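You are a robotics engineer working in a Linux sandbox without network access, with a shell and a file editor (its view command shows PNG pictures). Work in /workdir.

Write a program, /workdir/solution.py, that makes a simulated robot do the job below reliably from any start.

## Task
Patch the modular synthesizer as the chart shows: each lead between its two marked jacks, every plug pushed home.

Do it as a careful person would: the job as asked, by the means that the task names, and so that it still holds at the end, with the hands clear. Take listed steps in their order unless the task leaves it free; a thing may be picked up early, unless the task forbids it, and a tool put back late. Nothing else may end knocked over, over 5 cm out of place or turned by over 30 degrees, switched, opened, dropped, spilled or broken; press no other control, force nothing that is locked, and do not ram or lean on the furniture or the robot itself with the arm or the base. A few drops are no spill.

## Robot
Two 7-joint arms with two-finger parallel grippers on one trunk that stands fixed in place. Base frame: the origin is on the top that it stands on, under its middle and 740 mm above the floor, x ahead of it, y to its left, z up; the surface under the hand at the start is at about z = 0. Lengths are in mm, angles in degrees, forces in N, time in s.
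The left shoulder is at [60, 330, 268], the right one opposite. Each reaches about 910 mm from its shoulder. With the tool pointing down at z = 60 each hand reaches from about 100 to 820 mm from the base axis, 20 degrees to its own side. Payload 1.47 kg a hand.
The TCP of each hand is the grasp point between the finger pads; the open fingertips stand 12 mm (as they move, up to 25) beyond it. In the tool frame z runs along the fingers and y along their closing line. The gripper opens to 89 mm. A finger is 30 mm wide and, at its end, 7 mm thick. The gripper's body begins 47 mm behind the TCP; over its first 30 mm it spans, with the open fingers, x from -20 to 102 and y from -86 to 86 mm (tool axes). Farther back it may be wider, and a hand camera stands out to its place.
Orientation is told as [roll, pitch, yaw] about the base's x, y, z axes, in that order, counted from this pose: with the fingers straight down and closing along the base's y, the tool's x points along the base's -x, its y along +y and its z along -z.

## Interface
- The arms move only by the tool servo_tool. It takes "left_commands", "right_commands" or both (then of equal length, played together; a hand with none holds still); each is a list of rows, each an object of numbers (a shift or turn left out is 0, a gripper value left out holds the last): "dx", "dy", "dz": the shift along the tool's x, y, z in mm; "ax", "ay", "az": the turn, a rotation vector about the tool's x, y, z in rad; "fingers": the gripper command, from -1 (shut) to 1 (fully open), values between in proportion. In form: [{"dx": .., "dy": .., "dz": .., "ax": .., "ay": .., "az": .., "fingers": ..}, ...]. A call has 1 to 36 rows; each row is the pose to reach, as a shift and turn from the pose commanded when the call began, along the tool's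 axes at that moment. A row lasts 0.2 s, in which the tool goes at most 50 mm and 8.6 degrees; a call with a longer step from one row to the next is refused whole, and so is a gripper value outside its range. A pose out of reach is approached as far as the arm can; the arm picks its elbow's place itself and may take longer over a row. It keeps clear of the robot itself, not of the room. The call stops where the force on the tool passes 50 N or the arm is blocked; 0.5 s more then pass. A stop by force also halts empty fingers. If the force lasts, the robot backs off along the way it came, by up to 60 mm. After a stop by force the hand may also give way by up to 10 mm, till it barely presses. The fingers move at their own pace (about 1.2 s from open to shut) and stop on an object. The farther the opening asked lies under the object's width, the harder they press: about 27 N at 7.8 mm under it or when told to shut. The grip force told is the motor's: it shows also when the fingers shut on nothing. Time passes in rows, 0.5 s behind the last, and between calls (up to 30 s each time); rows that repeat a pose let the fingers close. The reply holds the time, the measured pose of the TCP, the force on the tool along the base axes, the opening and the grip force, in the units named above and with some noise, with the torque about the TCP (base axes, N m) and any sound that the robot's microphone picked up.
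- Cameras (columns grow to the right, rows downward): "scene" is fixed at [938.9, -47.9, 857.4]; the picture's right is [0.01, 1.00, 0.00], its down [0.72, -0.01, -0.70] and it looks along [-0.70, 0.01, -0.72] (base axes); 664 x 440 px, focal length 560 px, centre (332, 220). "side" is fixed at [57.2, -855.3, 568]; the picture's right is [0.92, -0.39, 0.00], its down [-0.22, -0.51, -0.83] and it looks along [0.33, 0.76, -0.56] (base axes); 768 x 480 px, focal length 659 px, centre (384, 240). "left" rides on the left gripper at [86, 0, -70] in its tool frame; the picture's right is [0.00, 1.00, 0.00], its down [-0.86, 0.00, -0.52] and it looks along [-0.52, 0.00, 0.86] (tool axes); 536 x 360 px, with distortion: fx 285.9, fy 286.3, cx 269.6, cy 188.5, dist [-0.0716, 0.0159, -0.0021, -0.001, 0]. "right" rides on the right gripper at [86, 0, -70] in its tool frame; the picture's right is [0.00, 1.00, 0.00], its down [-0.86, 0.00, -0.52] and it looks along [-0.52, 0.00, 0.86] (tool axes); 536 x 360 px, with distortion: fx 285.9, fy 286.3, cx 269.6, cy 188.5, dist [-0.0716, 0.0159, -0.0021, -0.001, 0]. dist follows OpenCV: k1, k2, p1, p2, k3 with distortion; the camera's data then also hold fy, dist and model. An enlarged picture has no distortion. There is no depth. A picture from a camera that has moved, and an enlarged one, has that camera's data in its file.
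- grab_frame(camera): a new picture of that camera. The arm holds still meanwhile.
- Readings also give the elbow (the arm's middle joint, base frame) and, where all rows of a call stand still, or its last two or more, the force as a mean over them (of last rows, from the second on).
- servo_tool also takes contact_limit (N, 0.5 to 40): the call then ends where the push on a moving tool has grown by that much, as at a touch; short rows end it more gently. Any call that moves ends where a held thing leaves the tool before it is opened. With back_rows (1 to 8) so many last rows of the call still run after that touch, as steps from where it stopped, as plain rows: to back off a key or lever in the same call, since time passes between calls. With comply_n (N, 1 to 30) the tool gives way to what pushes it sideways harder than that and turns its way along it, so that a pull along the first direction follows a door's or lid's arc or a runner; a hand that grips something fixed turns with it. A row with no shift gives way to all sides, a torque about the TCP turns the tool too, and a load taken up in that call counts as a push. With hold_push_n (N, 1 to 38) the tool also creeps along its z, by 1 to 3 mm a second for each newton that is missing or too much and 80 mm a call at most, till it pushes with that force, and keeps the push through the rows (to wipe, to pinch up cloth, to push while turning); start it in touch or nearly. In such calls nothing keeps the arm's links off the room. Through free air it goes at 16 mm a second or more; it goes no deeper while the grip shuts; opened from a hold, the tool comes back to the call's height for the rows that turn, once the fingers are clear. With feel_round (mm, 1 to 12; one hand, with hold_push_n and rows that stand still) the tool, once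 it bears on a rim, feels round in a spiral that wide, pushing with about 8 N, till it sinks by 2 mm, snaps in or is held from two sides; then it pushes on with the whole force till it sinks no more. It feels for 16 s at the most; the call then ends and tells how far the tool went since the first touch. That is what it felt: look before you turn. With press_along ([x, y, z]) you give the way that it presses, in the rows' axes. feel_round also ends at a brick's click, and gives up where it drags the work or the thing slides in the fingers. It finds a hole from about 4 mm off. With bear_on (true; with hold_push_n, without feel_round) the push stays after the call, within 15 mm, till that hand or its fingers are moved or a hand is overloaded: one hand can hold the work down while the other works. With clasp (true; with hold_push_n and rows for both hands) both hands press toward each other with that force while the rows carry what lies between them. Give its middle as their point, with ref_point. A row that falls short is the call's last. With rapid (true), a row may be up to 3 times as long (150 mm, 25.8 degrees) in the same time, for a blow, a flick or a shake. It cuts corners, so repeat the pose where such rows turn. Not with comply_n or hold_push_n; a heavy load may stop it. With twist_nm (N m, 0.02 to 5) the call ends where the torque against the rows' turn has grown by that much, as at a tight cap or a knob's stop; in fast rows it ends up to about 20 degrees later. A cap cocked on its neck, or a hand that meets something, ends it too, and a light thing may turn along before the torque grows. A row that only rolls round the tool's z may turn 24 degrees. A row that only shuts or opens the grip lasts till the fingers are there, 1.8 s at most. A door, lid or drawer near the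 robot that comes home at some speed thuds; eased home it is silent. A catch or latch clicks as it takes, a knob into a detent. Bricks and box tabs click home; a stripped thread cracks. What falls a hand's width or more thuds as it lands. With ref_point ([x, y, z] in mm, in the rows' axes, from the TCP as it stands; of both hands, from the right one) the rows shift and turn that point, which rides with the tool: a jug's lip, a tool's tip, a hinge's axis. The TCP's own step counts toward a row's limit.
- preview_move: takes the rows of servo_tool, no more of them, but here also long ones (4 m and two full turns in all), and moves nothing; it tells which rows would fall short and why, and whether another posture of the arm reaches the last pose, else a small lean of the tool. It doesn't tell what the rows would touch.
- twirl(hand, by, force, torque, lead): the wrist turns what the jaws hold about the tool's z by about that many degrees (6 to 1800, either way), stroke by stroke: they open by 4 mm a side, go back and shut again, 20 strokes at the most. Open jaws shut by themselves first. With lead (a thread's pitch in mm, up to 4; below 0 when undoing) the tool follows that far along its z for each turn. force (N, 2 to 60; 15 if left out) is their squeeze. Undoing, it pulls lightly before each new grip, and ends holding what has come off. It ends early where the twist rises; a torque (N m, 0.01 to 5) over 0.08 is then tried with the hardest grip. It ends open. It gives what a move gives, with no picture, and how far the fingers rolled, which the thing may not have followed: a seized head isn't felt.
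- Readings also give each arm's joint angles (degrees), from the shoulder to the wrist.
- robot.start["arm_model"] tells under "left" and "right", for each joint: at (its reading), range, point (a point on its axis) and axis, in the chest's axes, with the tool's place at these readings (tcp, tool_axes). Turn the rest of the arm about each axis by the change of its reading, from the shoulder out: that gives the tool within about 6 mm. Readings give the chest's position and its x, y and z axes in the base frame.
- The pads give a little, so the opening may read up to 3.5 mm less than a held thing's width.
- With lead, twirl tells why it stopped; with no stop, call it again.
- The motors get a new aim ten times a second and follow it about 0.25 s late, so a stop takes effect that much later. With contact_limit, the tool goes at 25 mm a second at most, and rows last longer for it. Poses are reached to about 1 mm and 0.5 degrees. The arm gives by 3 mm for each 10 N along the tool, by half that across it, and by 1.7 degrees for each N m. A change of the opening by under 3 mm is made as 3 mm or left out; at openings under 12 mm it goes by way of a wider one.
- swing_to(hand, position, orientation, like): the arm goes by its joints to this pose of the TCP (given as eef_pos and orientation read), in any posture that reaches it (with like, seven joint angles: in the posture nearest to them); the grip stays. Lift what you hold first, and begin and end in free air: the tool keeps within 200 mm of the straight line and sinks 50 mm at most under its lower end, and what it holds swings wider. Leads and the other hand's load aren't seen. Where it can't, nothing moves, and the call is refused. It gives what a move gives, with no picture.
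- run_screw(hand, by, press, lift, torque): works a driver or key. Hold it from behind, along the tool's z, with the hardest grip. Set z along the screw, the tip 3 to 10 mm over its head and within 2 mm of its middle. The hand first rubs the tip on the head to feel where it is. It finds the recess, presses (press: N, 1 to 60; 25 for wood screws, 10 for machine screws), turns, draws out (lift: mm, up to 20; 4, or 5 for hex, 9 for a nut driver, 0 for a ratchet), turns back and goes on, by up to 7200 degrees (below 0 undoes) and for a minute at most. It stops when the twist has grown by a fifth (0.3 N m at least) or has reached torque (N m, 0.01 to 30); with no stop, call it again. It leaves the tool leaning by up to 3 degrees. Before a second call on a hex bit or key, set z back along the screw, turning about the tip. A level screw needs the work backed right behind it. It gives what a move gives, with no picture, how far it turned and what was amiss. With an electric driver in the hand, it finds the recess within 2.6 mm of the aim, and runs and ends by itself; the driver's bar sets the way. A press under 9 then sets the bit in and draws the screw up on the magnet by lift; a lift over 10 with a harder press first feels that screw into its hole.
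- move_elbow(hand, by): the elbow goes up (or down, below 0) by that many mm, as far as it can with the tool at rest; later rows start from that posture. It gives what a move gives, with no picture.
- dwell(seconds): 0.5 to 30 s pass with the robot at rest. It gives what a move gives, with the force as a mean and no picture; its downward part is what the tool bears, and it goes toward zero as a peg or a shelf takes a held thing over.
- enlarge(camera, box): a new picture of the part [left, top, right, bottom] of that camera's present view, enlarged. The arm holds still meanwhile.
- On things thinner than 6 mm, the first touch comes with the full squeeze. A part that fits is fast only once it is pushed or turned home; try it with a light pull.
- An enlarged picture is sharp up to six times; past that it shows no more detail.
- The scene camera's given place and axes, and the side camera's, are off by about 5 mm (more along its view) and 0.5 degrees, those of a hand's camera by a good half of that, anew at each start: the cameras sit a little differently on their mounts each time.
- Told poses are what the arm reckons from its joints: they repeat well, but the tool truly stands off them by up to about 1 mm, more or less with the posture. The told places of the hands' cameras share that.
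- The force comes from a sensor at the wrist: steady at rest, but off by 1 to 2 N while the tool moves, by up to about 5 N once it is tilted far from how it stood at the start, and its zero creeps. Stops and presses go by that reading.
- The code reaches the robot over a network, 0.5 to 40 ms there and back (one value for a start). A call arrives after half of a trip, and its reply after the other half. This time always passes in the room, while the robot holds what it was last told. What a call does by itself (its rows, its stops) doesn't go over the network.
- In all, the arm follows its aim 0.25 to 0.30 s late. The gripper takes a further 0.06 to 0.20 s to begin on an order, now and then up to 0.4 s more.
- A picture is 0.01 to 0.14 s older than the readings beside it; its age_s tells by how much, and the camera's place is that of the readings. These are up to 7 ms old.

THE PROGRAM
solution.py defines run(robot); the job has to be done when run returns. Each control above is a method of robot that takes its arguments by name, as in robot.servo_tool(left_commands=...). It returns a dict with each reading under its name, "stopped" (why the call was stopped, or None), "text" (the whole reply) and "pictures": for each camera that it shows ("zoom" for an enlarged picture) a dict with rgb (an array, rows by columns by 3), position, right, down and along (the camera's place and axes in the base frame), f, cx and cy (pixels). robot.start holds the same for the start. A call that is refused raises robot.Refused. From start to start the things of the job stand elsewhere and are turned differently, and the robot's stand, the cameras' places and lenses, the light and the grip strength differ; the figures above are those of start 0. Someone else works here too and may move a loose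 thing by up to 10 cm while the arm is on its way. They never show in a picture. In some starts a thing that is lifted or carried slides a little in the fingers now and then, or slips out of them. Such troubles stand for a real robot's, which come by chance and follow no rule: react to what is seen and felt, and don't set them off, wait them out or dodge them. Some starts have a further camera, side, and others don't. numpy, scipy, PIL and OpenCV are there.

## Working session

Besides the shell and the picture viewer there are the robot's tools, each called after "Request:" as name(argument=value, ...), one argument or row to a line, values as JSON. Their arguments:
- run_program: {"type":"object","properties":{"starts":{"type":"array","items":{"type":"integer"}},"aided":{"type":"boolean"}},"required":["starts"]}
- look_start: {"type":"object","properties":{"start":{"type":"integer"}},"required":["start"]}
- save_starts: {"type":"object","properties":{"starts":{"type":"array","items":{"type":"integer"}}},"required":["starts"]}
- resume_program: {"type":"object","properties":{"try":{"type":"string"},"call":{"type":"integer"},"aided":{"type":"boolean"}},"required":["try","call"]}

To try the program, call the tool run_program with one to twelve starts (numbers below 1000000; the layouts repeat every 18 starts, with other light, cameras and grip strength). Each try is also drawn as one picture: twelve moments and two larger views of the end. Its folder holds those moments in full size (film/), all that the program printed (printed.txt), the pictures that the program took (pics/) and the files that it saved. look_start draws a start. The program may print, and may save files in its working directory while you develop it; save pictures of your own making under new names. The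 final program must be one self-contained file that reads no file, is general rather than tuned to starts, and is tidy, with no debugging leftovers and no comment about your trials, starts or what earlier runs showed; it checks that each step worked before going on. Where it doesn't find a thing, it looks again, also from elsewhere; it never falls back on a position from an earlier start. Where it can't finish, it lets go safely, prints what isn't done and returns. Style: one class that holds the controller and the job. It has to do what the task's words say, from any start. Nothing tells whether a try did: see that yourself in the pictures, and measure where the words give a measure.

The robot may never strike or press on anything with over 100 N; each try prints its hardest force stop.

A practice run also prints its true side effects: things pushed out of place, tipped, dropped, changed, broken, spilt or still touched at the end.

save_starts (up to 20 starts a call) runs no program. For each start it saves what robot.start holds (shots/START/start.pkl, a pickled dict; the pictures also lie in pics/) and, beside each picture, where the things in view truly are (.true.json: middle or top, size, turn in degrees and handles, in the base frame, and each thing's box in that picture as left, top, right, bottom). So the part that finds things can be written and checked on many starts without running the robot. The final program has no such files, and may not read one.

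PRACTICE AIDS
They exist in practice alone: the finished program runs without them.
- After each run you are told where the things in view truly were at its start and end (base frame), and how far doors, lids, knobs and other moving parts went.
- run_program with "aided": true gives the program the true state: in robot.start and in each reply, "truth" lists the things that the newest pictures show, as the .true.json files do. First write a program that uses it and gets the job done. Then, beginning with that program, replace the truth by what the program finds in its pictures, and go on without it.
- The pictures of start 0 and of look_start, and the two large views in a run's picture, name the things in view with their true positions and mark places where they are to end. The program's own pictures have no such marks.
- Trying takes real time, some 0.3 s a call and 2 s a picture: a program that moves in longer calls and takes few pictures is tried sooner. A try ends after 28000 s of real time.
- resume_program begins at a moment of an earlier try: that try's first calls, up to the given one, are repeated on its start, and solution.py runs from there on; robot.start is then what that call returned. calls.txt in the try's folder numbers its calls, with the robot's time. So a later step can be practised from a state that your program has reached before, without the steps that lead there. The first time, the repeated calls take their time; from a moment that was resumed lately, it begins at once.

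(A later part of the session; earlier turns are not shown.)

```bash
cd /workdir && ls && ls src && wc -l src/*.py && cat b.sh && cat dev_tail.py exp.py
```

```text
a1.py
a10.py
a2.py
a3.py
a4.py
a5.py
a6.py
a7.py
a8.py
a9.py
b.sh
base.py
c1.py
dev_tail.py
exp.py
exp_full.py
f1.py
f2.py
f3.py
f4.py
f5.py
g1.py
k1.py
kin.py
m1.py
mont.py
off.py
p1.py
p2.py
p3.py
p4.py
pics
runs
s1.py
shots
solution.py
src
src_v1
start0
strips.pkl
t1.py
v
00_head.py
10_kin.py
20_motion.py
30_see.py
40_plug.py
50_plan.py
60_act.py
  173 src/00_head.py
  190 src/10_kin.py
  169 src/20_motion.py
  229 src/30_see.py
  231 src/40_plug.py
  152 src/50_plan.py
  197 src/60_act.py
 1341 total
cd /workdir; cat src/[0-8]*.py dev_tail.py exp.py > solution.py; python -c "import ast;ast.parse(open('solution.py').read())"


import pickle, time, copy
np.set_printoptions(precision=1, suppress=True, linewidth=250)
def I(v): return '('+' '.join('%.0f'%x for x in np.ravel(v))+')'
def AZ(v): return np.degrees(np.arctan2(v[1],v[0]))%360
def P(p): return None if p is None else '%s%s az%.0f el%.0f s%.2f'%(p.colour[0],I(p.tip),AZ(p.axis),np.degrees(np.arcsin(p.axis[2])),getattr(p,'score',0))
class Dev(Patcher):
    def __init__(self, robot):
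        self.n=0; self.out=open('trace.txt','w'); self.verbose=None; self.events=[]
        super().__init__(robot); self.log=[]; self.t0=time.time(); self.tag='cal'; self.arg=None
    def say(self,*a): print('[c%d %.0fs p%d]'%(self.n,self.state['t'],len(self.log)),*a,flush=True,file=self.out)
    def note(self,*a): self.say('!!',*a); self.events.append(' '.join(map(str,a))+'@%d'%self.n)
    def call(self, control, **a):
        self.n+=1
        try: r=super().call(control, **a)
        except self.robot.Refused as e:
            self.say('  REFUSED',control,str(e)[:200]); raise
        if r.get('stopped'):
            h=a.get('hand') or ('left' if 'left_commands' in a else 'right')
            if 'as much as was asked' in r['stopped']: self.say('  touch',sys._getframe(2).f_code.co_name,sys._getframe(3).f_code.co_name,I(self.pose(h)[0]),I(self.force(h)))
            else: self.note('STOP',control,r['stopped'][:120])
        known=('t:','left','right','chest','head','stop')
        extra=[l for l in r['text'].split('\n') if l and not l.startswith(known) and control not in('grab_frame','enlarge')]
        if extra:
            if self.verbose is not None: self.verbose.append(str(extra))
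            else: self.say('  text',extra)
        return r
    def look(self, hand, points=None):
        v=super().look(hand, points)
        d=dict(vars(v)); d['maps']={}; d['rgb']=cv2.imencode('.png',v.rgb)[1]
        self.log.append(dict(view=d,tag=self.tag,t=self.state['t'],pose=self.pose(hand),truth=self.state.get('truth'),held=copy.deepcopy(self.held[hand]),seated=dict(self.seated),n=self.n,arg=copy.deepcopy(self.arg),joints={h:self.joints(h) for h in HANDS}))
        return v
    def snap(self):
        cam='side' if 'side' in self.robot.start['pictures'] else 'scene'
        self.call('grab_frame',camera=cam)
    def calibrate(self,h):
        r=super().calibrate(h); self.say('cal',h,r,self.mount[h]*[1,1,1,57,57,57],self.panel.get(h),self.chart)
        if not r: self.note('calibration failed',h)
        return r
    def survey(self,hand,st):
        self.tag='survey'; r=super().survey(hand,st); self.say('SURVEY',hand,'; '.join(P(p) for p in self.loose)); self.dump(); return r
    def plan(self,hand):
        g=super().plan(hand)
        self.say('PLAN',g and '%s -> %s slant %d side %s J%s cost %.1f'%(P(g.plug),g.jack,g.slant,g.side,I(np.degrees(g.joints)),g.cost),'burden',I([10*self.burden(c) for c in COLOURS])); return g
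    def approach(self,hand,g):
        r=super().approach(hand,g)
        if not r: self.note('approach failed',P(g.plug))
        return r
    def inspect(self,hand,plug,*a):
        self.tag='inspect'; self.arg=(plug,a); r=super().inspect(hand,plug,*a); self.tag='zoom'; self.last=r
        if self.held[hand] is None or r is None: self.say(' inspect',P(r))
        return r
    def measure(self,hand):
        r=super().measure(hand); h=self.held[hand]; self.say(' measure',r,h.tip,'slant %.1f'%np.degrees(np.arctan2(h.axis[0],h.axis[2])),'s%.2f'%(self.last.score if self.last else 0),'w',self.width(hand),'F',I(self.force(hand)))
        if not r: self.note('unseen w%.0f'%self.width(hand))
        return r
    def take(self,hand,g):
        r=super().take(hand,g)
        if not r: self.note('take failed',P(g.plug))
        return r
    def carry(self,hand,f):
        r=super().carry(hand,f); self.say('CARRY',r and '%.0f'%AZ(getattr(r,'side',UP)),I(np.degrees(self.joints(hand))),'snag %.0f'%self.snag(hand,self.joints(hand)[None],self.held[hand])[0]); self.snap()
        if not r: self.note('carry failed')
        return r
    def lay_down(self,hand):
        self.note('lay',self.held[hand].colour); super().lay_down(hand); self.snap()
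    def enter(self,hand,jack,side):
        self.tag='jack'; self.arg=jack; self.look(hand, self.mouth(jack,hand) + 16 * self.heading(np.arange(0, 360, 45.0)))
        n=self.n; r=super().enter(hand,jack,side); self.say('ENTER',r,'tries',(self.n-n+2)//4)
        if not r: self.note('enter failed',jack)
        elif self.n-n>3: self.events.append('e%d'%((self.n-n+2)//4))
        return r
    def depth(self,hand,jack):
        r=super().depth(hand,jack)
        if self.verbose is not None: self.verbose.append('%.1f/%.0f'%(r,self.force(hand)[2]))
        return r
    def press(self,hand,jack,zero,force):
        self.verbose=[]; r=super().press(hand,jack,zero,force); v,self.verbose=self.verbose,None; self.say('PRESS',r,*v)
        if not r: self.note('no snap',jack,force)
        return r
    def rise(self,view,jack):
        r=super().rise(view,jack); self.rises.append('%s %.1f'%(jack,r)); return r
    def seat(self,hand,jack,*a):
        self.rises=[]; self.tag='seat'; self.arg=jack; r=super().seat(hand,jack,*a); self.say('SEAT',r,self.rises); self.snap(); return r
    def check(self,hand):
        self.rises=[]; self.tag='check'; n=set(self.seated); super().check(hand); self.say('CHECK',hand,list(dict.fromkeys(self.rises)))
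        if n-set(self.seated): self.note('unseated',n-set(self.seated))
    def travel(self,hand,goal,pose,*a,**k):
        n=self.n; r=super().travel(hand,goal,pose,*a,**k)
        if not r: self.say('  travel failed' if self.n>n else '  no route',I(pose[0]),I(np.degrees(goal)),'at',I(self.pose(hand)[0]),I(np.degrees(self.joints(hand))))
        return r
    def dump(self):
        pickle.dump(dict(log=self.log,mount=self.mount,panel=self.panel,chart=self.chart,patch=self.patch,seated=self.seated,grey=self.grey),open('log.pkl','wb'))
import sys
def run(robot):
    d=Dev(robot)
    try: d.job()
    finally: d.dump(); print(len(d.seated),'; '.join(d.events))
```

```bash
cd /workdir && cat src/00_head.py src/10_kin.py src/20_motion.py
```

```text
"""Patch a modular synthesizer as its chart shows.

Both hand cameras are calibrated on the panel's jacks and the chart is read by colour.  Each plug
is then found in 3D, taken with a slanted hand, turned upright, measured in the fingers and pushed
home.  Lengths are in mm and forces in N; angles are in degrees unless they are joint angles.
"""
import itertools
from types import SimpleNamespace as Record

import cv2
import numpy as np
from scipy.ndimage import distance_transform_edt, gaussian_filter1d, label, map_coordinates, maximum_filter
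from scipy.optimize import least_squares
from scipy.spatial import cKDTree
from scipy.spatial.transform import Rotation

HANDS = ("left", "right")
SIDE = {"left": 1, "right": -1}
COLOURS = ("red", "blue", "yellow", "green")
UP = np.array([0.0, 0.0, 1.0])
TOOL_DOWN = np.diag([-1.0, 1.0, -1.0])

# The hand camera in the tool frame: its place, and its right, down and viewing axes as rows.
LENS = np.array([86.0, 0.0, -70.0])
LENS_AXES = np.array([[0.0, 1.0, 0.0], [-0.8557, 0.0, -0.5175], [-0.5175, 0.0, 0.8557]])

# The synthesizer, from the middle of its panel: x toward the knobs, y toward the LFO.
JACKS = {
    "LFO SINE": (-13, 168), "OSC RAMP": (-13, 104), "FILTER CUTOFF": (-13, 20),
    "ENV OUT": (-13, -64), "AMP LEVEL": (-13, -148), "LFO SQUARE": (-58, 168),
    "OSC PULSE": (-58, 104), "FILTER IN": (-58, 46), "FILTER OUT": (-58, -6),
    "ENV GATE": (-58, -64), "AMP IN": (-58, -122), "AMP OUT": (-58, -174),
}
LAYOUT = np.array([[x, y, 0.0] for x, y in JACKS.values()])
KNOBS = np.array([[62.0, y, 0.0] for y in (168, 104, 20, -64, -148)])
CASE = np.array([92.0, 214.0])
PANEL_HEIGHT = 52.5
WASHER = 10.25
NUT = 1.5

# The chart, from the middle of its lower edge: across (to the left) and up its leaning face.
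CHART_LEAN = 29.0
CHART_SIZE = np.array([425.0, 305.0])
CHART_MARKS = np.c_[0.98 * LAYOUT[:, 1], 206.0 + LAYOUT[:, 0]]
CHART_KEYS = np.array([[177.0, height] for height in (91, 68, 45, 22)])

# A plug, by distance from its tip: its collar, its coloured barrel and that one's middle, its end.
COLLAR, BARREL, MIDDLE, TAIL = 30.0, 38.0, 53.0, 80.0
RADIUS = 7.7
CORD = 390.0
PROUD = 5.0

# Spots (distance from the tip, radius there, offset across) that show the plug's colour, and that do not.
PLUG_INSIDE = [(s, RADIUS, y) for s in (41, 47, 53, 59, 65) for y in (-5, 0, 5)] + [(71, 6, 0), (77, 4, 0), (84, 2, 0)]
PLUG_OUTSIDE = ([(s, 0, y) for s in (42, 53, 64) for y in (-10.5, 10.5)] + [(78, 0, -8), (78, 0, 8)]
                + [(34, RADIUS, y) for y in (-4, 0, 4)] + [(24, 3, 0), (16, 3, 0)])

# The plug's edges.  Pieces of its outline: distance and radius at both ends, number of spots.
# Hoops round it: distance, radius, number of spots, and whether it is lighter toward the tip.
PLUG_OUTLINE = ((0.4, 1.85, 1.9, 2.95, 2), (3, 3.15, 6, 3.15, 2), (10, 3.15, 27, 3.15, 4), (32, 7.8, 37, 7.8, 3),
                (39, 7.95, 66, 7.95, 6), (68.6, 7.47, 73.4, 4.8, 7), (74.6, 4.4, 79.4, 3.65, 3))
PLUG_HOOPS = ((7.1, 3.2, 7, 1), (8.7, 3.2, 7, -1), (BARREL, 7.95, 15, 0))
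PLUG_EDGES = np.array(
    [(s, radius, (r1 - r0) / (s1 - s0), side, 0, 0) for s0, r0, s1, r1, count in PLUG_OUTLINE
     for s, radius in np.linspace((s0, r0), (s1, r1), count) for side in (-1, 1)]
    + [(s, radius, 0, 0, angle, sign) for s, radius, count, sign in PLUG_HOOPS
       for angle in np.linspace(-1.1, 1.1, count)])

# Camera stations of the left hand, from the panel's middle: lens, target and spin about the vertical.
PANEL_STATIONS = (
    ((-70, -20, 320), (280, 0, 130), 15), ((-150, -30, 260), (10, 0, 0), 25),
    ((-130, -110, 250), (-20, 30, 0), 50), ((-60, -60, 270), (-35, 60, 0), 90),
    ((0, 70, 310), (-40, 110, 0), 120), ((20, -50, 280), (-50, -20, 0), 150),
    ((-60, 80, 380), (280, 30, 130), 30), ((-110, 60, 300), (-10, 70, 0), 60),
    ((-40, -100, 380), (280, -30, 130), 10), ((-60, -120, 320), (-20, -60, 0), 70),
)
TABLE_STATIONS = (
    ((-85, 60, 440), (-80, 100, 0), 40), ((40, 50, 440), (-35, 140, 0), 140),
    ((20, 140, 440), (-50, 330, 0), 145), ((40, 200, 440), (50, 410, 0), 95),
    ((-60, 360, 440), (40, 450, 0), 115), ((-90, 230, 440), (0, 150, 0), 100),
)
OTHER_STATIONS = (
    ((-120, 0, 400), (-180, 0, 0), 70), ((0, -40, 480), (-140, 60, 0), 150),
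    ((90, 100, 480), (110, 100, 0), 90), ((120, 330, 460), (120, 330, 0), 130),
    ((0, 470, 460), (-60, 520, 0), 150), ((-110, 150, 480), (-150, 230, 0), 120),
)
CHECK_STATIONS = (
    ((60, 380, 300), (-25, 90, 0), -105), ((-90, 360, 320), (-25, 90, 0), -75),
    ((-220, 0, 300), (-25, 90, 0), 25), ((-30, -160, 340), (-25, 90, 0), 90),
)

# The slants of the fingers to a plug with which it can be put into a jack, and those with which it can
# only be laid elsewhere; below 0 the camera is on the cord's side.  Their opening; where the hand waits.
SLANTS = (36, 45, 54, 62)
STEEP_SLANTS = (75, 90, 110, -65, -90, -110)
OPENING = 26.0
HOVER = 45.0
SHOULDER = 19.0
TABLE_REACH = 500.0

# Posture: preferred joint angles, their weights, and the margin kept from the joints' ends.
EASY = np.radians([40.0, 0.0, 0.0, 120.0, 0.0, 80.0, 0.0])
EASY_WEIGHT = np.array([0.3, 0.7, 1.0, 0.5, 0.5, 0.5, 0.0])
JOINT_MARGIN = np.radians([20.0, 20.0, 20.0, 16.0, 20.0, 20.0, 18.0])


class Patcher:
    """The robot's controller and the patching job."""

    def __init__(self, robot):
        self.robot = robot
        self.state = robot.start
        self.random = np.random.default_rng(0)
        self.arm = {hand: self.arm_model(hand) for hand in HANDS}
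        self.aim = {hand: self.pose(hand) for hand in HANDS}
        self.mount = {hand: np.zeros(6) for hand in HANDS}
        self.grey = {hand: np.median(self.chroma(robot.start["pictures"][hand]["rgb"]), (1, 2), keepdims=True)
                     for hand in HANDS}
        self.panel = {}
        self.chart = None
        self.patch = {}
        self.seated = {}
        self.loose = []
        self.tried = []
        self.relaid = []
        self.cords = {}
        self.held = {hand: None for hand in HANDS}
        self.snapped = False

    # ---------------------------------------------------------------- geometry

    @staticmethod
    def unit(vector):
        return vector / (np.linalg.norm(vector, axis=-1, keepdims=True) + 1e-12)

    @staticmethod
    def turn(axis, degrees):
        return Rotation.from_euler(axis, degrees, degrees=True).as_matrix()

    @staticmethod
    def heading(degrees):
        angle = np.radians(degrees)
        return np.stack([np.cos(angle), np.sin(angle), np.zeros_like(angle)], -1)

    @staticmethod
    def angle(first, second):
        return np.degrees(np.arccos(np.clip(np.sum(first * second, -1), -1, 1)))

    @staticmethod
    def rod_distance(points, starts, ends):
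        """Distances of points (n, 3) to line segments (k, 3), as an array (n, k)."""
        spans = ends - starts
        length = np.sum(spans * spans, 1) + 1e-9
        along = points @ spans.T - np.sum(starts * spans, 1)
        part = np.clip(along / length, 0, 1)
        square = np.sum(points * points, 1)[:, None] - 2 * points @ starts.T + np.sum(starts * starts, 1)
        return np.sqrt(np.maximum(square - part * (2 * along - part * length), 0))

    def on_panel(self, local, hand=None):
        """Panel points in the base frame, as one arm reckons it or as both do on average."""
        panel = self.panel[hand] if hand else np.mean(list(self.panel.values()), 0)
        return panel[:3] + np.asarray(local, float) @ self.turn("z", panel[3]).T

    def to_panel(self, points):
        panel = np.mean(list(self.panel.values()), 0)
        return (points - panel[:3]) @ self.turn("z", panel[3])

    def mouth(self, jack, hand=None):
        return self.on_panel([*JACKS[jack], NUT], hand)

    def floor(self, hand):
        return self.panel[hand][2] - PANEL_HEIGHT if hand in self.panel else 0.0

    # ---------------------------------------------------------------- kinematics

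    def arm_model(self, hand):
        model = self.state["arm_model"][hand]
        chest = np.array(self.state["chest position"])
        axes = self.unit(np.array(model["axis"]))
        return Record(at=np.radians(model["at"]), limits=np.radians(model["range"]), axes=axes,
                      points=np.array(model["point"]) + chest, tcp=np.array(model["tcp"]) + chest,
                      tool=Rotation.from_matrix(np.array(model["tool_axes"]).T).as_matrix(),
                      cross=np.array([np.cross(np.eye(3), axis) for axis in axes]))

    def chain(self, hand, joints):
        """TCP, tool axes, joint places and joint axes for a batch of postures."""
        arm = self.arm[hand]
        change = np.atleast_2d(joints) - arm.at
        sin, cos = np.sin(change)[..., None, None], np.cos(change)[..., None, None]
        frame = np.tile(np.eye(3), (len(change), 1, 1))
        shift = np.zeros((len(change), 3))
        places, axes = [], []
        for i, cross in enumerate(arm.cross):
            places.append(frame @ arm.points[i] + shift)
            axes.append(frame @ arm.axes[i])
            frame = frame @ (np.eye(3) + sin[:, i] * cross + (1 - cos[:, i]) * (cross @ cross))
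            shift = places[-1] - frame @ arm.points[i]
        return frame @ arm.tcp + shift, frame @ arm.tool, np.stack(places, 1), np.stack(axes, 1)

    def excess(self, hand, joints):
        """How far the joints stand inside the margin at their ends (signed)."""
        limits = self.arm[hand].limits
        return joints - np.clip(joints, limits[:, 0] + JOINT_MARGIN, limits[:, 1] - JOINT_MARGIN)

    def strain(self, hand, joints):
        return (np.sum((EASY_WEIGHT * (joints - EASY)) ** 2, -1)
                + np.sum((8 * self.excess(hand, joints)) ** 2, -1))

    def solve(self, hand, place, axes, joints, ease=True, steps=25):
        """Inverse kinematics for a batch; axes may be None.  Gives the joints and which are exact."""
        joints = np.array(np.atleast_2d(joints), float)
        limits = self.arm[hand].limits + np.radians([4, -4])
        for step in range(steps + 1):
            tcp, tool, places, pivots = self.chain(hand, joints)
            error = (place - tcp) / 300
            jacobian = np.cross(pivots, tcp[:, None] - places) / 300
            if axes is not None:
                rest = axes @ tool.transpose(0, 2, 1)
                spin = (rest - rest.transpose(0, 2, 1))[:, [2, 0, 1], [1, 2, 0]] / 2
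                size = np.arctan2(np.linalg.norm(spin, axis=1), (np.trace(rest, axis1=1, axis2=2) - 1) / 2)
                error = np.c_[error, self.unit(spin) * size[:, None]]
                jacobian = np.concatenate([jacobian, pivots], 2)
            if step == steps:
                return joints, np.linalg.norm(error, axis=1) < 0.006
            excess = self.excess(hand, joints)
            pull = 1e-4 * ease * EASY_WEIGHT ** 2
            wall = 3e-3 * (excess != 0)
            damping = 1e-4 + 0.01 * np.sum(error * error, 1, keepdims=True)
            normal = jacobian @ jacobian.transpose(0, 2, 1) + (pull + wall + damping)[:, None] * np.eye(7)
            slope = (jacobian @ error[..., None])[..., 0] - pull * (joints - EASY) - wall * excess
            move = np.linalg.solve(normal, slope[..., None])[..., 0]
            move /= np.maximum(1, np.abs(move).max(1, keepdims=True) / 0.5)
            joints = np.clip(joints + move, limits[:, 0], limits[:, 1])

    def postures(self, hand, poses):
        """The distinct easy postures for each pose, as (index of the pose, joints)."""
        if not poses:
            return np.zeros(0, int), np.zeros((0, 7))
        seeds = np.radians([[40, 0, 0, 130, roll, 70, spin] for roll in (-70, 0, 70) for spin in (-130, 0, 130)])
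        owner = np.repeat(np.arange(len(poses)), len(seeds))
        place, axes = (np.array(part)[owner] for part in zip(*poses))
        joints = np.tile(seeds, (len(poses), 1))
        reach = place - 200 * axes[:, :, 2] - self.arm[hand].points[0]
        joints[:, 0] = np.arctan2(reach[:, 1], reach[:, 0]) * self.arm[hand].axes[0, 2]
        joints, exact = self.solve(hand, place, axes, joints)
        strain = self.strain(hand, joints)
        kept = []
        for i in sorted(np.flatnonzero(exact & (strain < 7)), key=lambda i: (owner[i], strain[i])):
            twins = [k for k in kept[-len(seeds):] if owner[k] == owner[i]]
            if all(np.abs(joints[k] - joints[i]).max() > 0.7 for k in twins):
                kept.append(i)
        return owner[kept], joints[kept]

    # ---------------------------------------------------------------- clearance

    @staticmethod
    def hand_balls(width):
        """The gripper as balls (x, y, z, radius with its margin) in the tool frame."""
        y = width / 2
        paired = [(x, y + 3.5, z, 3) for x in (-12.5, 12.5) for z in (22, 11, 0, -11)]
        paired += [(0, y + 3.5, 22, 3), (0, y + 7, 9, 8), (0, y + 7, -7, 8), (0, y + 11, -22, 15),
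                   (0, 22, -38, 17), (0, y + 28, -35, 12), (0, y + 43, -46, 13), (0, 52, -62, 13),
                   (-13, 40, -58, 15), (13, 40, -58, 15), (0, 28, -72, 29), (0, 23, -102, 34),
                   (0, 17, -135, 40), (-48, 9, -88, 14), (-48, 9, -112, 14)]
        single = [(0, 0, -68, 30), (92, 0, -82, 24), (72, 0, -97, 13), (55, 0, -108, 13),
                  (0, 0, -172, 54), (0, 0, -208, 54), (0, 0, -243, 58)]
        paired = np.array(paired, float)
        return np.r_[paired, paired * [1, -1, 1, 1], single]

    def tool_balls(self, width, plug=None):
        balls = self.hand_balls(width)
        if plug is None:
            return balls
        spots = ((3, 5), (17, 5), (37, 9), (52, 9), (66, 9), (82, 6))
        return np.r_[balls, [[*(plug.tip - s * plug.axis), radius] for s, radius in spots]]

    def body(self, hand, joints, balls):
        """Centres (postures, balls, 3) and radii of the tool's balls followed by the arm's."""
        tcp, tool, places, _ = self.chain(hand, joints)
        centres = tcp[:, None] + balls[:, :3] @ tool.transpose(0, 2, 1)
        elbow, wrist = places[:, 3], places[:, 5]
        arm = [wrist + (elbow - wrist) * part for part in (0, 0.2, 0.4, 0.6, 0.8, 1)]
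        radii = np.r_[balls[:, 3], 65, 60, 60, 65, 70, 75]
        return np.concatenate([centres, np.stack(arm, 1)], 1), radii, places

    def obstacles(self, hand, spare=None):
        """Boxes, rods and cords that this hand has to keep clear of, but for one spared plug or jack."""
        boxes, rods = [], [([0, 0, 0], [0, 0, 1200], 25), ([0, 0, 0], [0, 0, 45], 55)]
        for arm in self.arm.values():
            foot = arm.points[0] * [1, 1, 0]
            rods += [(foot, arm.points[0], 52), (arm.points[0] - 40 * UP, arm.points[0], 75)]
            boxes.append((foot, np.eye(3), np.array([55, 55, 10])))
        other = HANDS[hand == "left"]
        tcp, tool, places, _ = (part[0] for part in self.chain(other, self.joints(other)))
        wrist = tcp - 243 * tool[:, 2]
        rods += [(places[1], places[3], 75), (places[3], places[5], 75), (places[5], wrist, 70),
                 (wrist, tcp - 30 * tool[:, 2], 85), (wrist, tcp + tool @ LENS, 45)]
        if self.panel:
            own = hand if hand in self.panel else None
            frame = self.on_panel(np.eye(3), own) - self.on_panel(np.zeros(3), own)
            boxes.append((self.on_panel([0, 0, -50], own), frame, np.r_[CASE, 50]))
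            boxes += [(self.on_panel([0, end * (CASE[1] - 6), -44], own), frame, np.r_[CASE[0], 7, 50])
                      for end in (-1, 1)]
            rods += [(knob, knob + 14 * UP, 14) for knob in self.on_panel(KNOBS, own)]
            rods += [(self.mouth(jack, own), self.mouth(jack, own) + 48 * UP, 10)
                     for jack in self.seated if jack != spare]
        if self.chart is not None:
            frame = self.chart_frame(self.chart)
            middle = self.on_chart(self.chart, [0, CHART_SIZE[1] / 2]) + 60 * frame[2]
            boxes.append((middle, frame, np.r_[CHART_SIZE / 2 + 10, 70]))
        rods += [(plug.tip - 25 * plug.axis, plug.tip - 70 * plug.axis, 8)
                 for plug in self.loose if plug is not spare]
        starts, ends, radii = (np.array(part, float) for part in zip(*rods))
        cords = []
        for colour, points in self.cords.items():
            if isinstance(spare, Record) and spare.colour == colour:
                points = points[self.beside(points, spare) > 12]
            cords.append(points)
        return Record(boxes=boxes, starts=starts, ends=ends, radii=radii, floor=self.floor(hand),
                      cords=self.cloud(cords))

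    @staticmethod
    def cloud(parts):
        return cKDTree(np.concatenate([np.full((1, 3), -1000.0), *parts]))

    def room(self, points, world):
        """Signed distance from points to the nearest obstacle."""
        flat = points.reshape(-1, 3)
        distance = (self.rod_distance(flat, world.starts, world.ends) - world.radii).min(1)
        distance = np.minimum(distance, flat[:, 2] - world.floor)
        for middle, frame, half in world.boxes:
            beyond = np.abs((flat - middle) @ frame.T) - half
            outside = np.linalg.norm(np.maximum(beyond, 0), axis=1)
            distance = np.minimum(distance, outside + np.minimum(beyond.max(1), 0))
        return distance.reshape(points.shape[:-1])

    @staticmethod
    def cord_press(centres, radii, world):
        """How deep balls press into the cords that were seen."""
        return np.maximum(radii + 4 - world.cords.query(centres, distance_upper_bound=80)[0], 0)

    def snag(self, hand, joints, held):
        """For each posture, by how much a held plug's cord would be pulled taut or run through the hand."""
        tcp, tool = self.chain(hand, joints)[:2]
        tail = held.tip - TAIL * held.axis
        anchor = np.einsum("nj,nji->ni", held.anchor - tcp, tool)
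        parts = np.linspace(0.3, 0.9, 7)[:, None, None]
        cord = (1 - parts ** 2) * tail - 220 * parts * (1 - parts) * held.axis + parts ** 2 * anchor
        apart = self.rod_distance(cord.reshape(-1, 3), np.array([[0, 0, -45.0], [0, 0, -90]]),
                                  np.array([[0, 0, -243.0], [100, 0, -82]])).reshape(len(parts), len(tcp), -1)
        stretch = np.linalg.norm(anchor - tail + 40 * held.axis, axis=1) - (CORD - 130)
        return np.maximum(48 - apart.min((0, 2)), 0) + held.tied * np.maximum(stretch, 0)

    def gaps(self, hand, joints, balls, world):
        """For each posture the gaps of all balls to hard things, and how deep they press into cords."""
        centres, radii, places = self.body(hand, joints, balls)
        gaps = self.room(centres, world) - radii
        tool = centres[:, :len(balls)]
        shoulder, span = places[:, 1:2], places[:, 3:4] - places[:, 1:2]
        part = np.clip(np.sum((tool - shoulder) * span, 2) / np.sum(span * span, 2), 0, 1)
        own = np.linalg.norm(tool - shoulder - part[..., None] * span, axis=2) - 60 - balls[:, 3]
        gaps[:, :len(balls)] = np.minimum(gaps[:, :len(balls)], own)
        return gaps, self.cord_press(centres, radii, world).max(1)
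    # ---------------------------------------------------------------- motion

    def call(self, control, **arguments):
        reply = getattr(self.robot, control)(**arguments)
        if "left_eef_pos" in reply:
            self.state = reply
        self.snapped |= "snap" in reply["text"]
        return reply

    def pose(self, hand):
        axes = Rotation.from_euler("xyz", self.state[hand + "_orientation"], degrees=True).as_matrix()
        return np.array(self.state[hand + "_eef_pos"], float), axes @ TOOL_DOWN

    def joints(self, hand):
        return np.radians(self.state[hand + "_joint angles"])

    def width(self, hand):
        return self.state[hand + "_grip_width"]

    def force(self, hand):
        return np.array(self.state[hand + "_wrist_force"], float)

    def grip(self, hand, width):
        """Set the opening; 0 shuts the fingers with full force."""
        self.call("servo_tool", **{hand + "_commands": [{"fingers": float(width / 44.5 - 1)}]})

    def follow(self, hand, poses, limit=None, step=20.0):
        """Move the tool along straight lines through poses.  False if it was stopped or fell short."""
        dense, (last_place, last_axes) = [], self.aim[hand]
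        for place, axes in poses:
            spin = Rotation.from_matrix(last_axes.T @ axes).as_rotvec()
            count = int(max(np.linalg.norm(place - last_place) / step, np.linalg.norm(spin) / 0.1)) + 1
            dense += [(last_place + (place - last_place) * part,
                       last_axes @ Rotation.from_rotvec(spin * part).as_matrix())
                      for part in np.arange(1, count + 1) / count]
            last_place, last_axes = place, axes
        while dense:
            batch, dense = dense[:30], dense[30:]
            origin, frame = self.aim[hand]
            rows = [dict(zip(("dx", "dy", "dz", "ax", "ay", "az"),
                             np.r_[(place - origin) @ frame,
                                   Rotation.from_matrix(frame.T @ axes).as_rotvec()].tolist()))
                    for place, axes in batch]
            options = {"contact_limit": float(limit)} if limit else {}
            reply = self.call("servo_tool", **{hand + "_commands": rows}, **options)
            self.aim[hand] = batch[-1]
            short = np.linalg.norm(self.pose(hand)[0] - batch[-1][0]) - 0.35 * np.linalg.norm(self.force(hand))
            if reply["stopped"] or short > 4:
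                self.aim[hand] = self.pose(hand)
                return False
        return True

    def shift(self, hand, offset, limit=None, step=20.0):
        place, axes = self.aim[hand]
        return self.follow(hand, [(place + offset, axes)], limit, step)

    def swing(self, hand, joints, pose):
        """Go by the joints to a posture.  False if that is refused or stopped."""
        orientation = Rotation.from_matrix(pose[1] @ TOOL_DOWN).as_euler("xyz", degrees=True)
        try:
            reply = self.call("swing_to", hand=hand, position=pose[0].tolist(),
                              orientation=orientation.tolist(), like=np.degrees(joints).tolist())
        except self.robot.Refused:
            return False
        arrived = not reply["stopped"] and np.linalg.norm(self.pose(hand)[0] - pose[0]) < 4
        self.aim[hand] = pose if arrived else self.pose(hand)
        return arrived

    def route(self, hand, start, goal, balls, world):
        """Four postures from start to goal that keep clear of things, or None; two are found by sampling."""
        parts = np.linspace(0, 3, 37)
        blend = np.maximum(0, 1 - np.abs(parts[:, None] - np.arange(4)))
        end_gaps = self.gaps(hand, np.array([start, goal]), balls, world)[0]
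        least = np.minimum(0, end_gaps.min(0))
        wanted = np.minimum(25, end_gaps.min(0) + 60 * np.minimum(parts, 3 - parts)[:, None])
        limits = self.arm[hand].limits + np.radians([6, -6])

        def judge(vias):
            knots = np.concatenate([np.tile(start, (len(vias), 1, 1)), vias, np.tile(goal, (len(vias), 1, 1))], 1)
            joints = (blend @ knots).reshape(-1, 7)
            gaps, press = self.gaps(hand, joints, balls, world)
            gaps = gaps.reshape(len(vias), len(parts), -1)
            tcp = self.chain(hand, joints)[0]
            stride = np.linalg.norm(np.diff(tcp.reshape(len(vias), -1, 3), axis=1), axis=2)
            hit = np.maximum(least - gaps, 0).max((1, 2))
            near = np.maximum(wanted - gaps, 0).max(2)
            if self.held[hand]:
                near = near + self.snag(hand, joints, self.held[hand]).reshape(len(vias), -1)
            trouble = near + 0.5 * press.reshape(len(vias), -1)
            cost = (20 * hit + np.sum((trouble[:, 1:] + trouble[:, :-1]) * (stride + 5), 1) / 100
                    + stride.sum(1) / 40 + 4 * np.linalg.norm(np.diff(knots, axis=1), axis=2).sum(1))
            return cost, hit, trouble.max(1)

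        straight = start + (goal - start) * np.array([[1 / 3], [2 / 3]])
        cost, hit, trouble = judge(straight[None])
        if hit[0] == 0 and trouble[0] < 1:
            return np.array([start, *straight, goal])
        ends = self.chain(hand, np.array([start, goal]))[0]
        bends = np.array([[x, 0, z] for x in (0, -80, 80) for z in (0, 60, 130, 220)], float)
        places = np.concatenate([ends[0] + (ends[1] - ends[0]) * np.array([[part], [1 - part]]) + bends[:, None]
                                 for part in (0.1, 1 / 3)])
        vias = self.solve(hand, places.reshape(-1, 3), None, np.tile(straight, (len(places), 1)), False, 8)[0]
        vias = np.r_[straight[None], vias.reshape(-1, 2, 7)]
        for spread in (0.2, 0.2, 0.15, 0.12, 0.1, 0.07, 0.05, 0.04):
            best = vias[np.argsort(judge(vias)[0])[:4]]
            noise = self.random.normal(0, spread, (28, 2, 7)) * (self.random.random((28, 2, 7)) < 0.4)
            vias = np.clip(np.r_[best, np.tile(best, (7, 1, 1)) + noise], limits[:, 0], limits[:, 1])
        cost, hit, _ = judge(vias)
        return np.array([start, *vias[cost.argmin()], goal]) if hit[cost.argmin()] < 1 else None

    def travel(self, hand, goal, pose, spare=None):
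        """Take the hand to a posture; where it may brush a cord it goes slowly and stops at a pull."""
        balls = self.tool_balls(self.width(hand), self.held[hand])
        world = self.obstacles(hand, spare)
        knots = self.route(hand, self.joints(hand), goal, balls, world)
        if knots is None:
            return False
        if np.allclose(np.diff(knots, 2, axis=0), 0):
            knots = knots[[0, -1]]
        for first, last in zip(knots, knots[1:]):
            ends = self.chain(hand, np.array([first, last]))[0]
            pieces = int(max(np.abs(last - first).max() / 2.2, np.linalg.norm(ends[1] - ends[0]) / 250)) + 1
            for piece in range(pieces):
                joints = first + (last - first) * np.linspace(piece, piece + 1, 13)[:, None] / pieces
                poses = list(zip(*self.chain(hand, joints)[:2]))
                if np.allclose(joints[-1], goal):
                    poses[-1] = pose
                brushing = self.gaps(hand, joints, balls, world)[1].max() > 0
                if not self.leg(hand, joints, poses, brushing):
                    return False
        return True

    def leg(self, hand, joints, poses, brushing):
        """One piece of a route, by the joints in free air and by guarded rows among cords."""
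        if not brushing:
            if self.swing(hand, joints[-1], poses[-1]):
                return True
            if np.abs(self.joints(hand) - joints[0]).max() > 0.3:
                return False
        for i in (4, 8, 12):
            if not self.follow(hand, poses[i - 3:i + 1], limit=7) and self.state["stopped"]:
                self.follow(hand, [poses[i - 4]], limit=7)
                return False
            astray = np.linalg.norm(self.pose(hand)[0] - poses[i][0]) > 4
            if astray or np.abs(self.joints(hand) - joints[i]).max() > 0.35:
                if not self.swing(hand, joints[i], poses[i]) and astray:
                    return False
        return True

    def reach(self, hand, poses):
        """Take the hand to the first of these poses that it can get to."""
        balls = self.tool_balls(self.width(hand), self.held[hand])
        for pose in poses:
            joints = self.postures(hand, [pose])[1]
            if not len(joints):
                continue
            joints = joints[self.gaps(hand, joints, balls, self.obstacles(hand))[0].min(1) > 5]
            cost = self.strain(hand, joints) + 0.5 * np.abs(joints - self.joints(hand)).max(1, initial=0)
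            if any(self.travel(hand, joints[i], pose) for i in np.argsort(cost)[:2]):
                return True
        return False

    def viewpoint(self, lens, target, spin=0.0):
        """The tool pose with its camera at lens, looking at target; spin turns it about the vertical."""
        along = self.unit(np.asarray(target, float) - lens)
        right = self.unit(np.cross(self.heading(spin), along))
        axes = Rotation.from_matrix(np.c_[right, np.cross(along, right), along] @ LENS_AXES).as_matrix()
        return lens - axes @ LENS, axes
```

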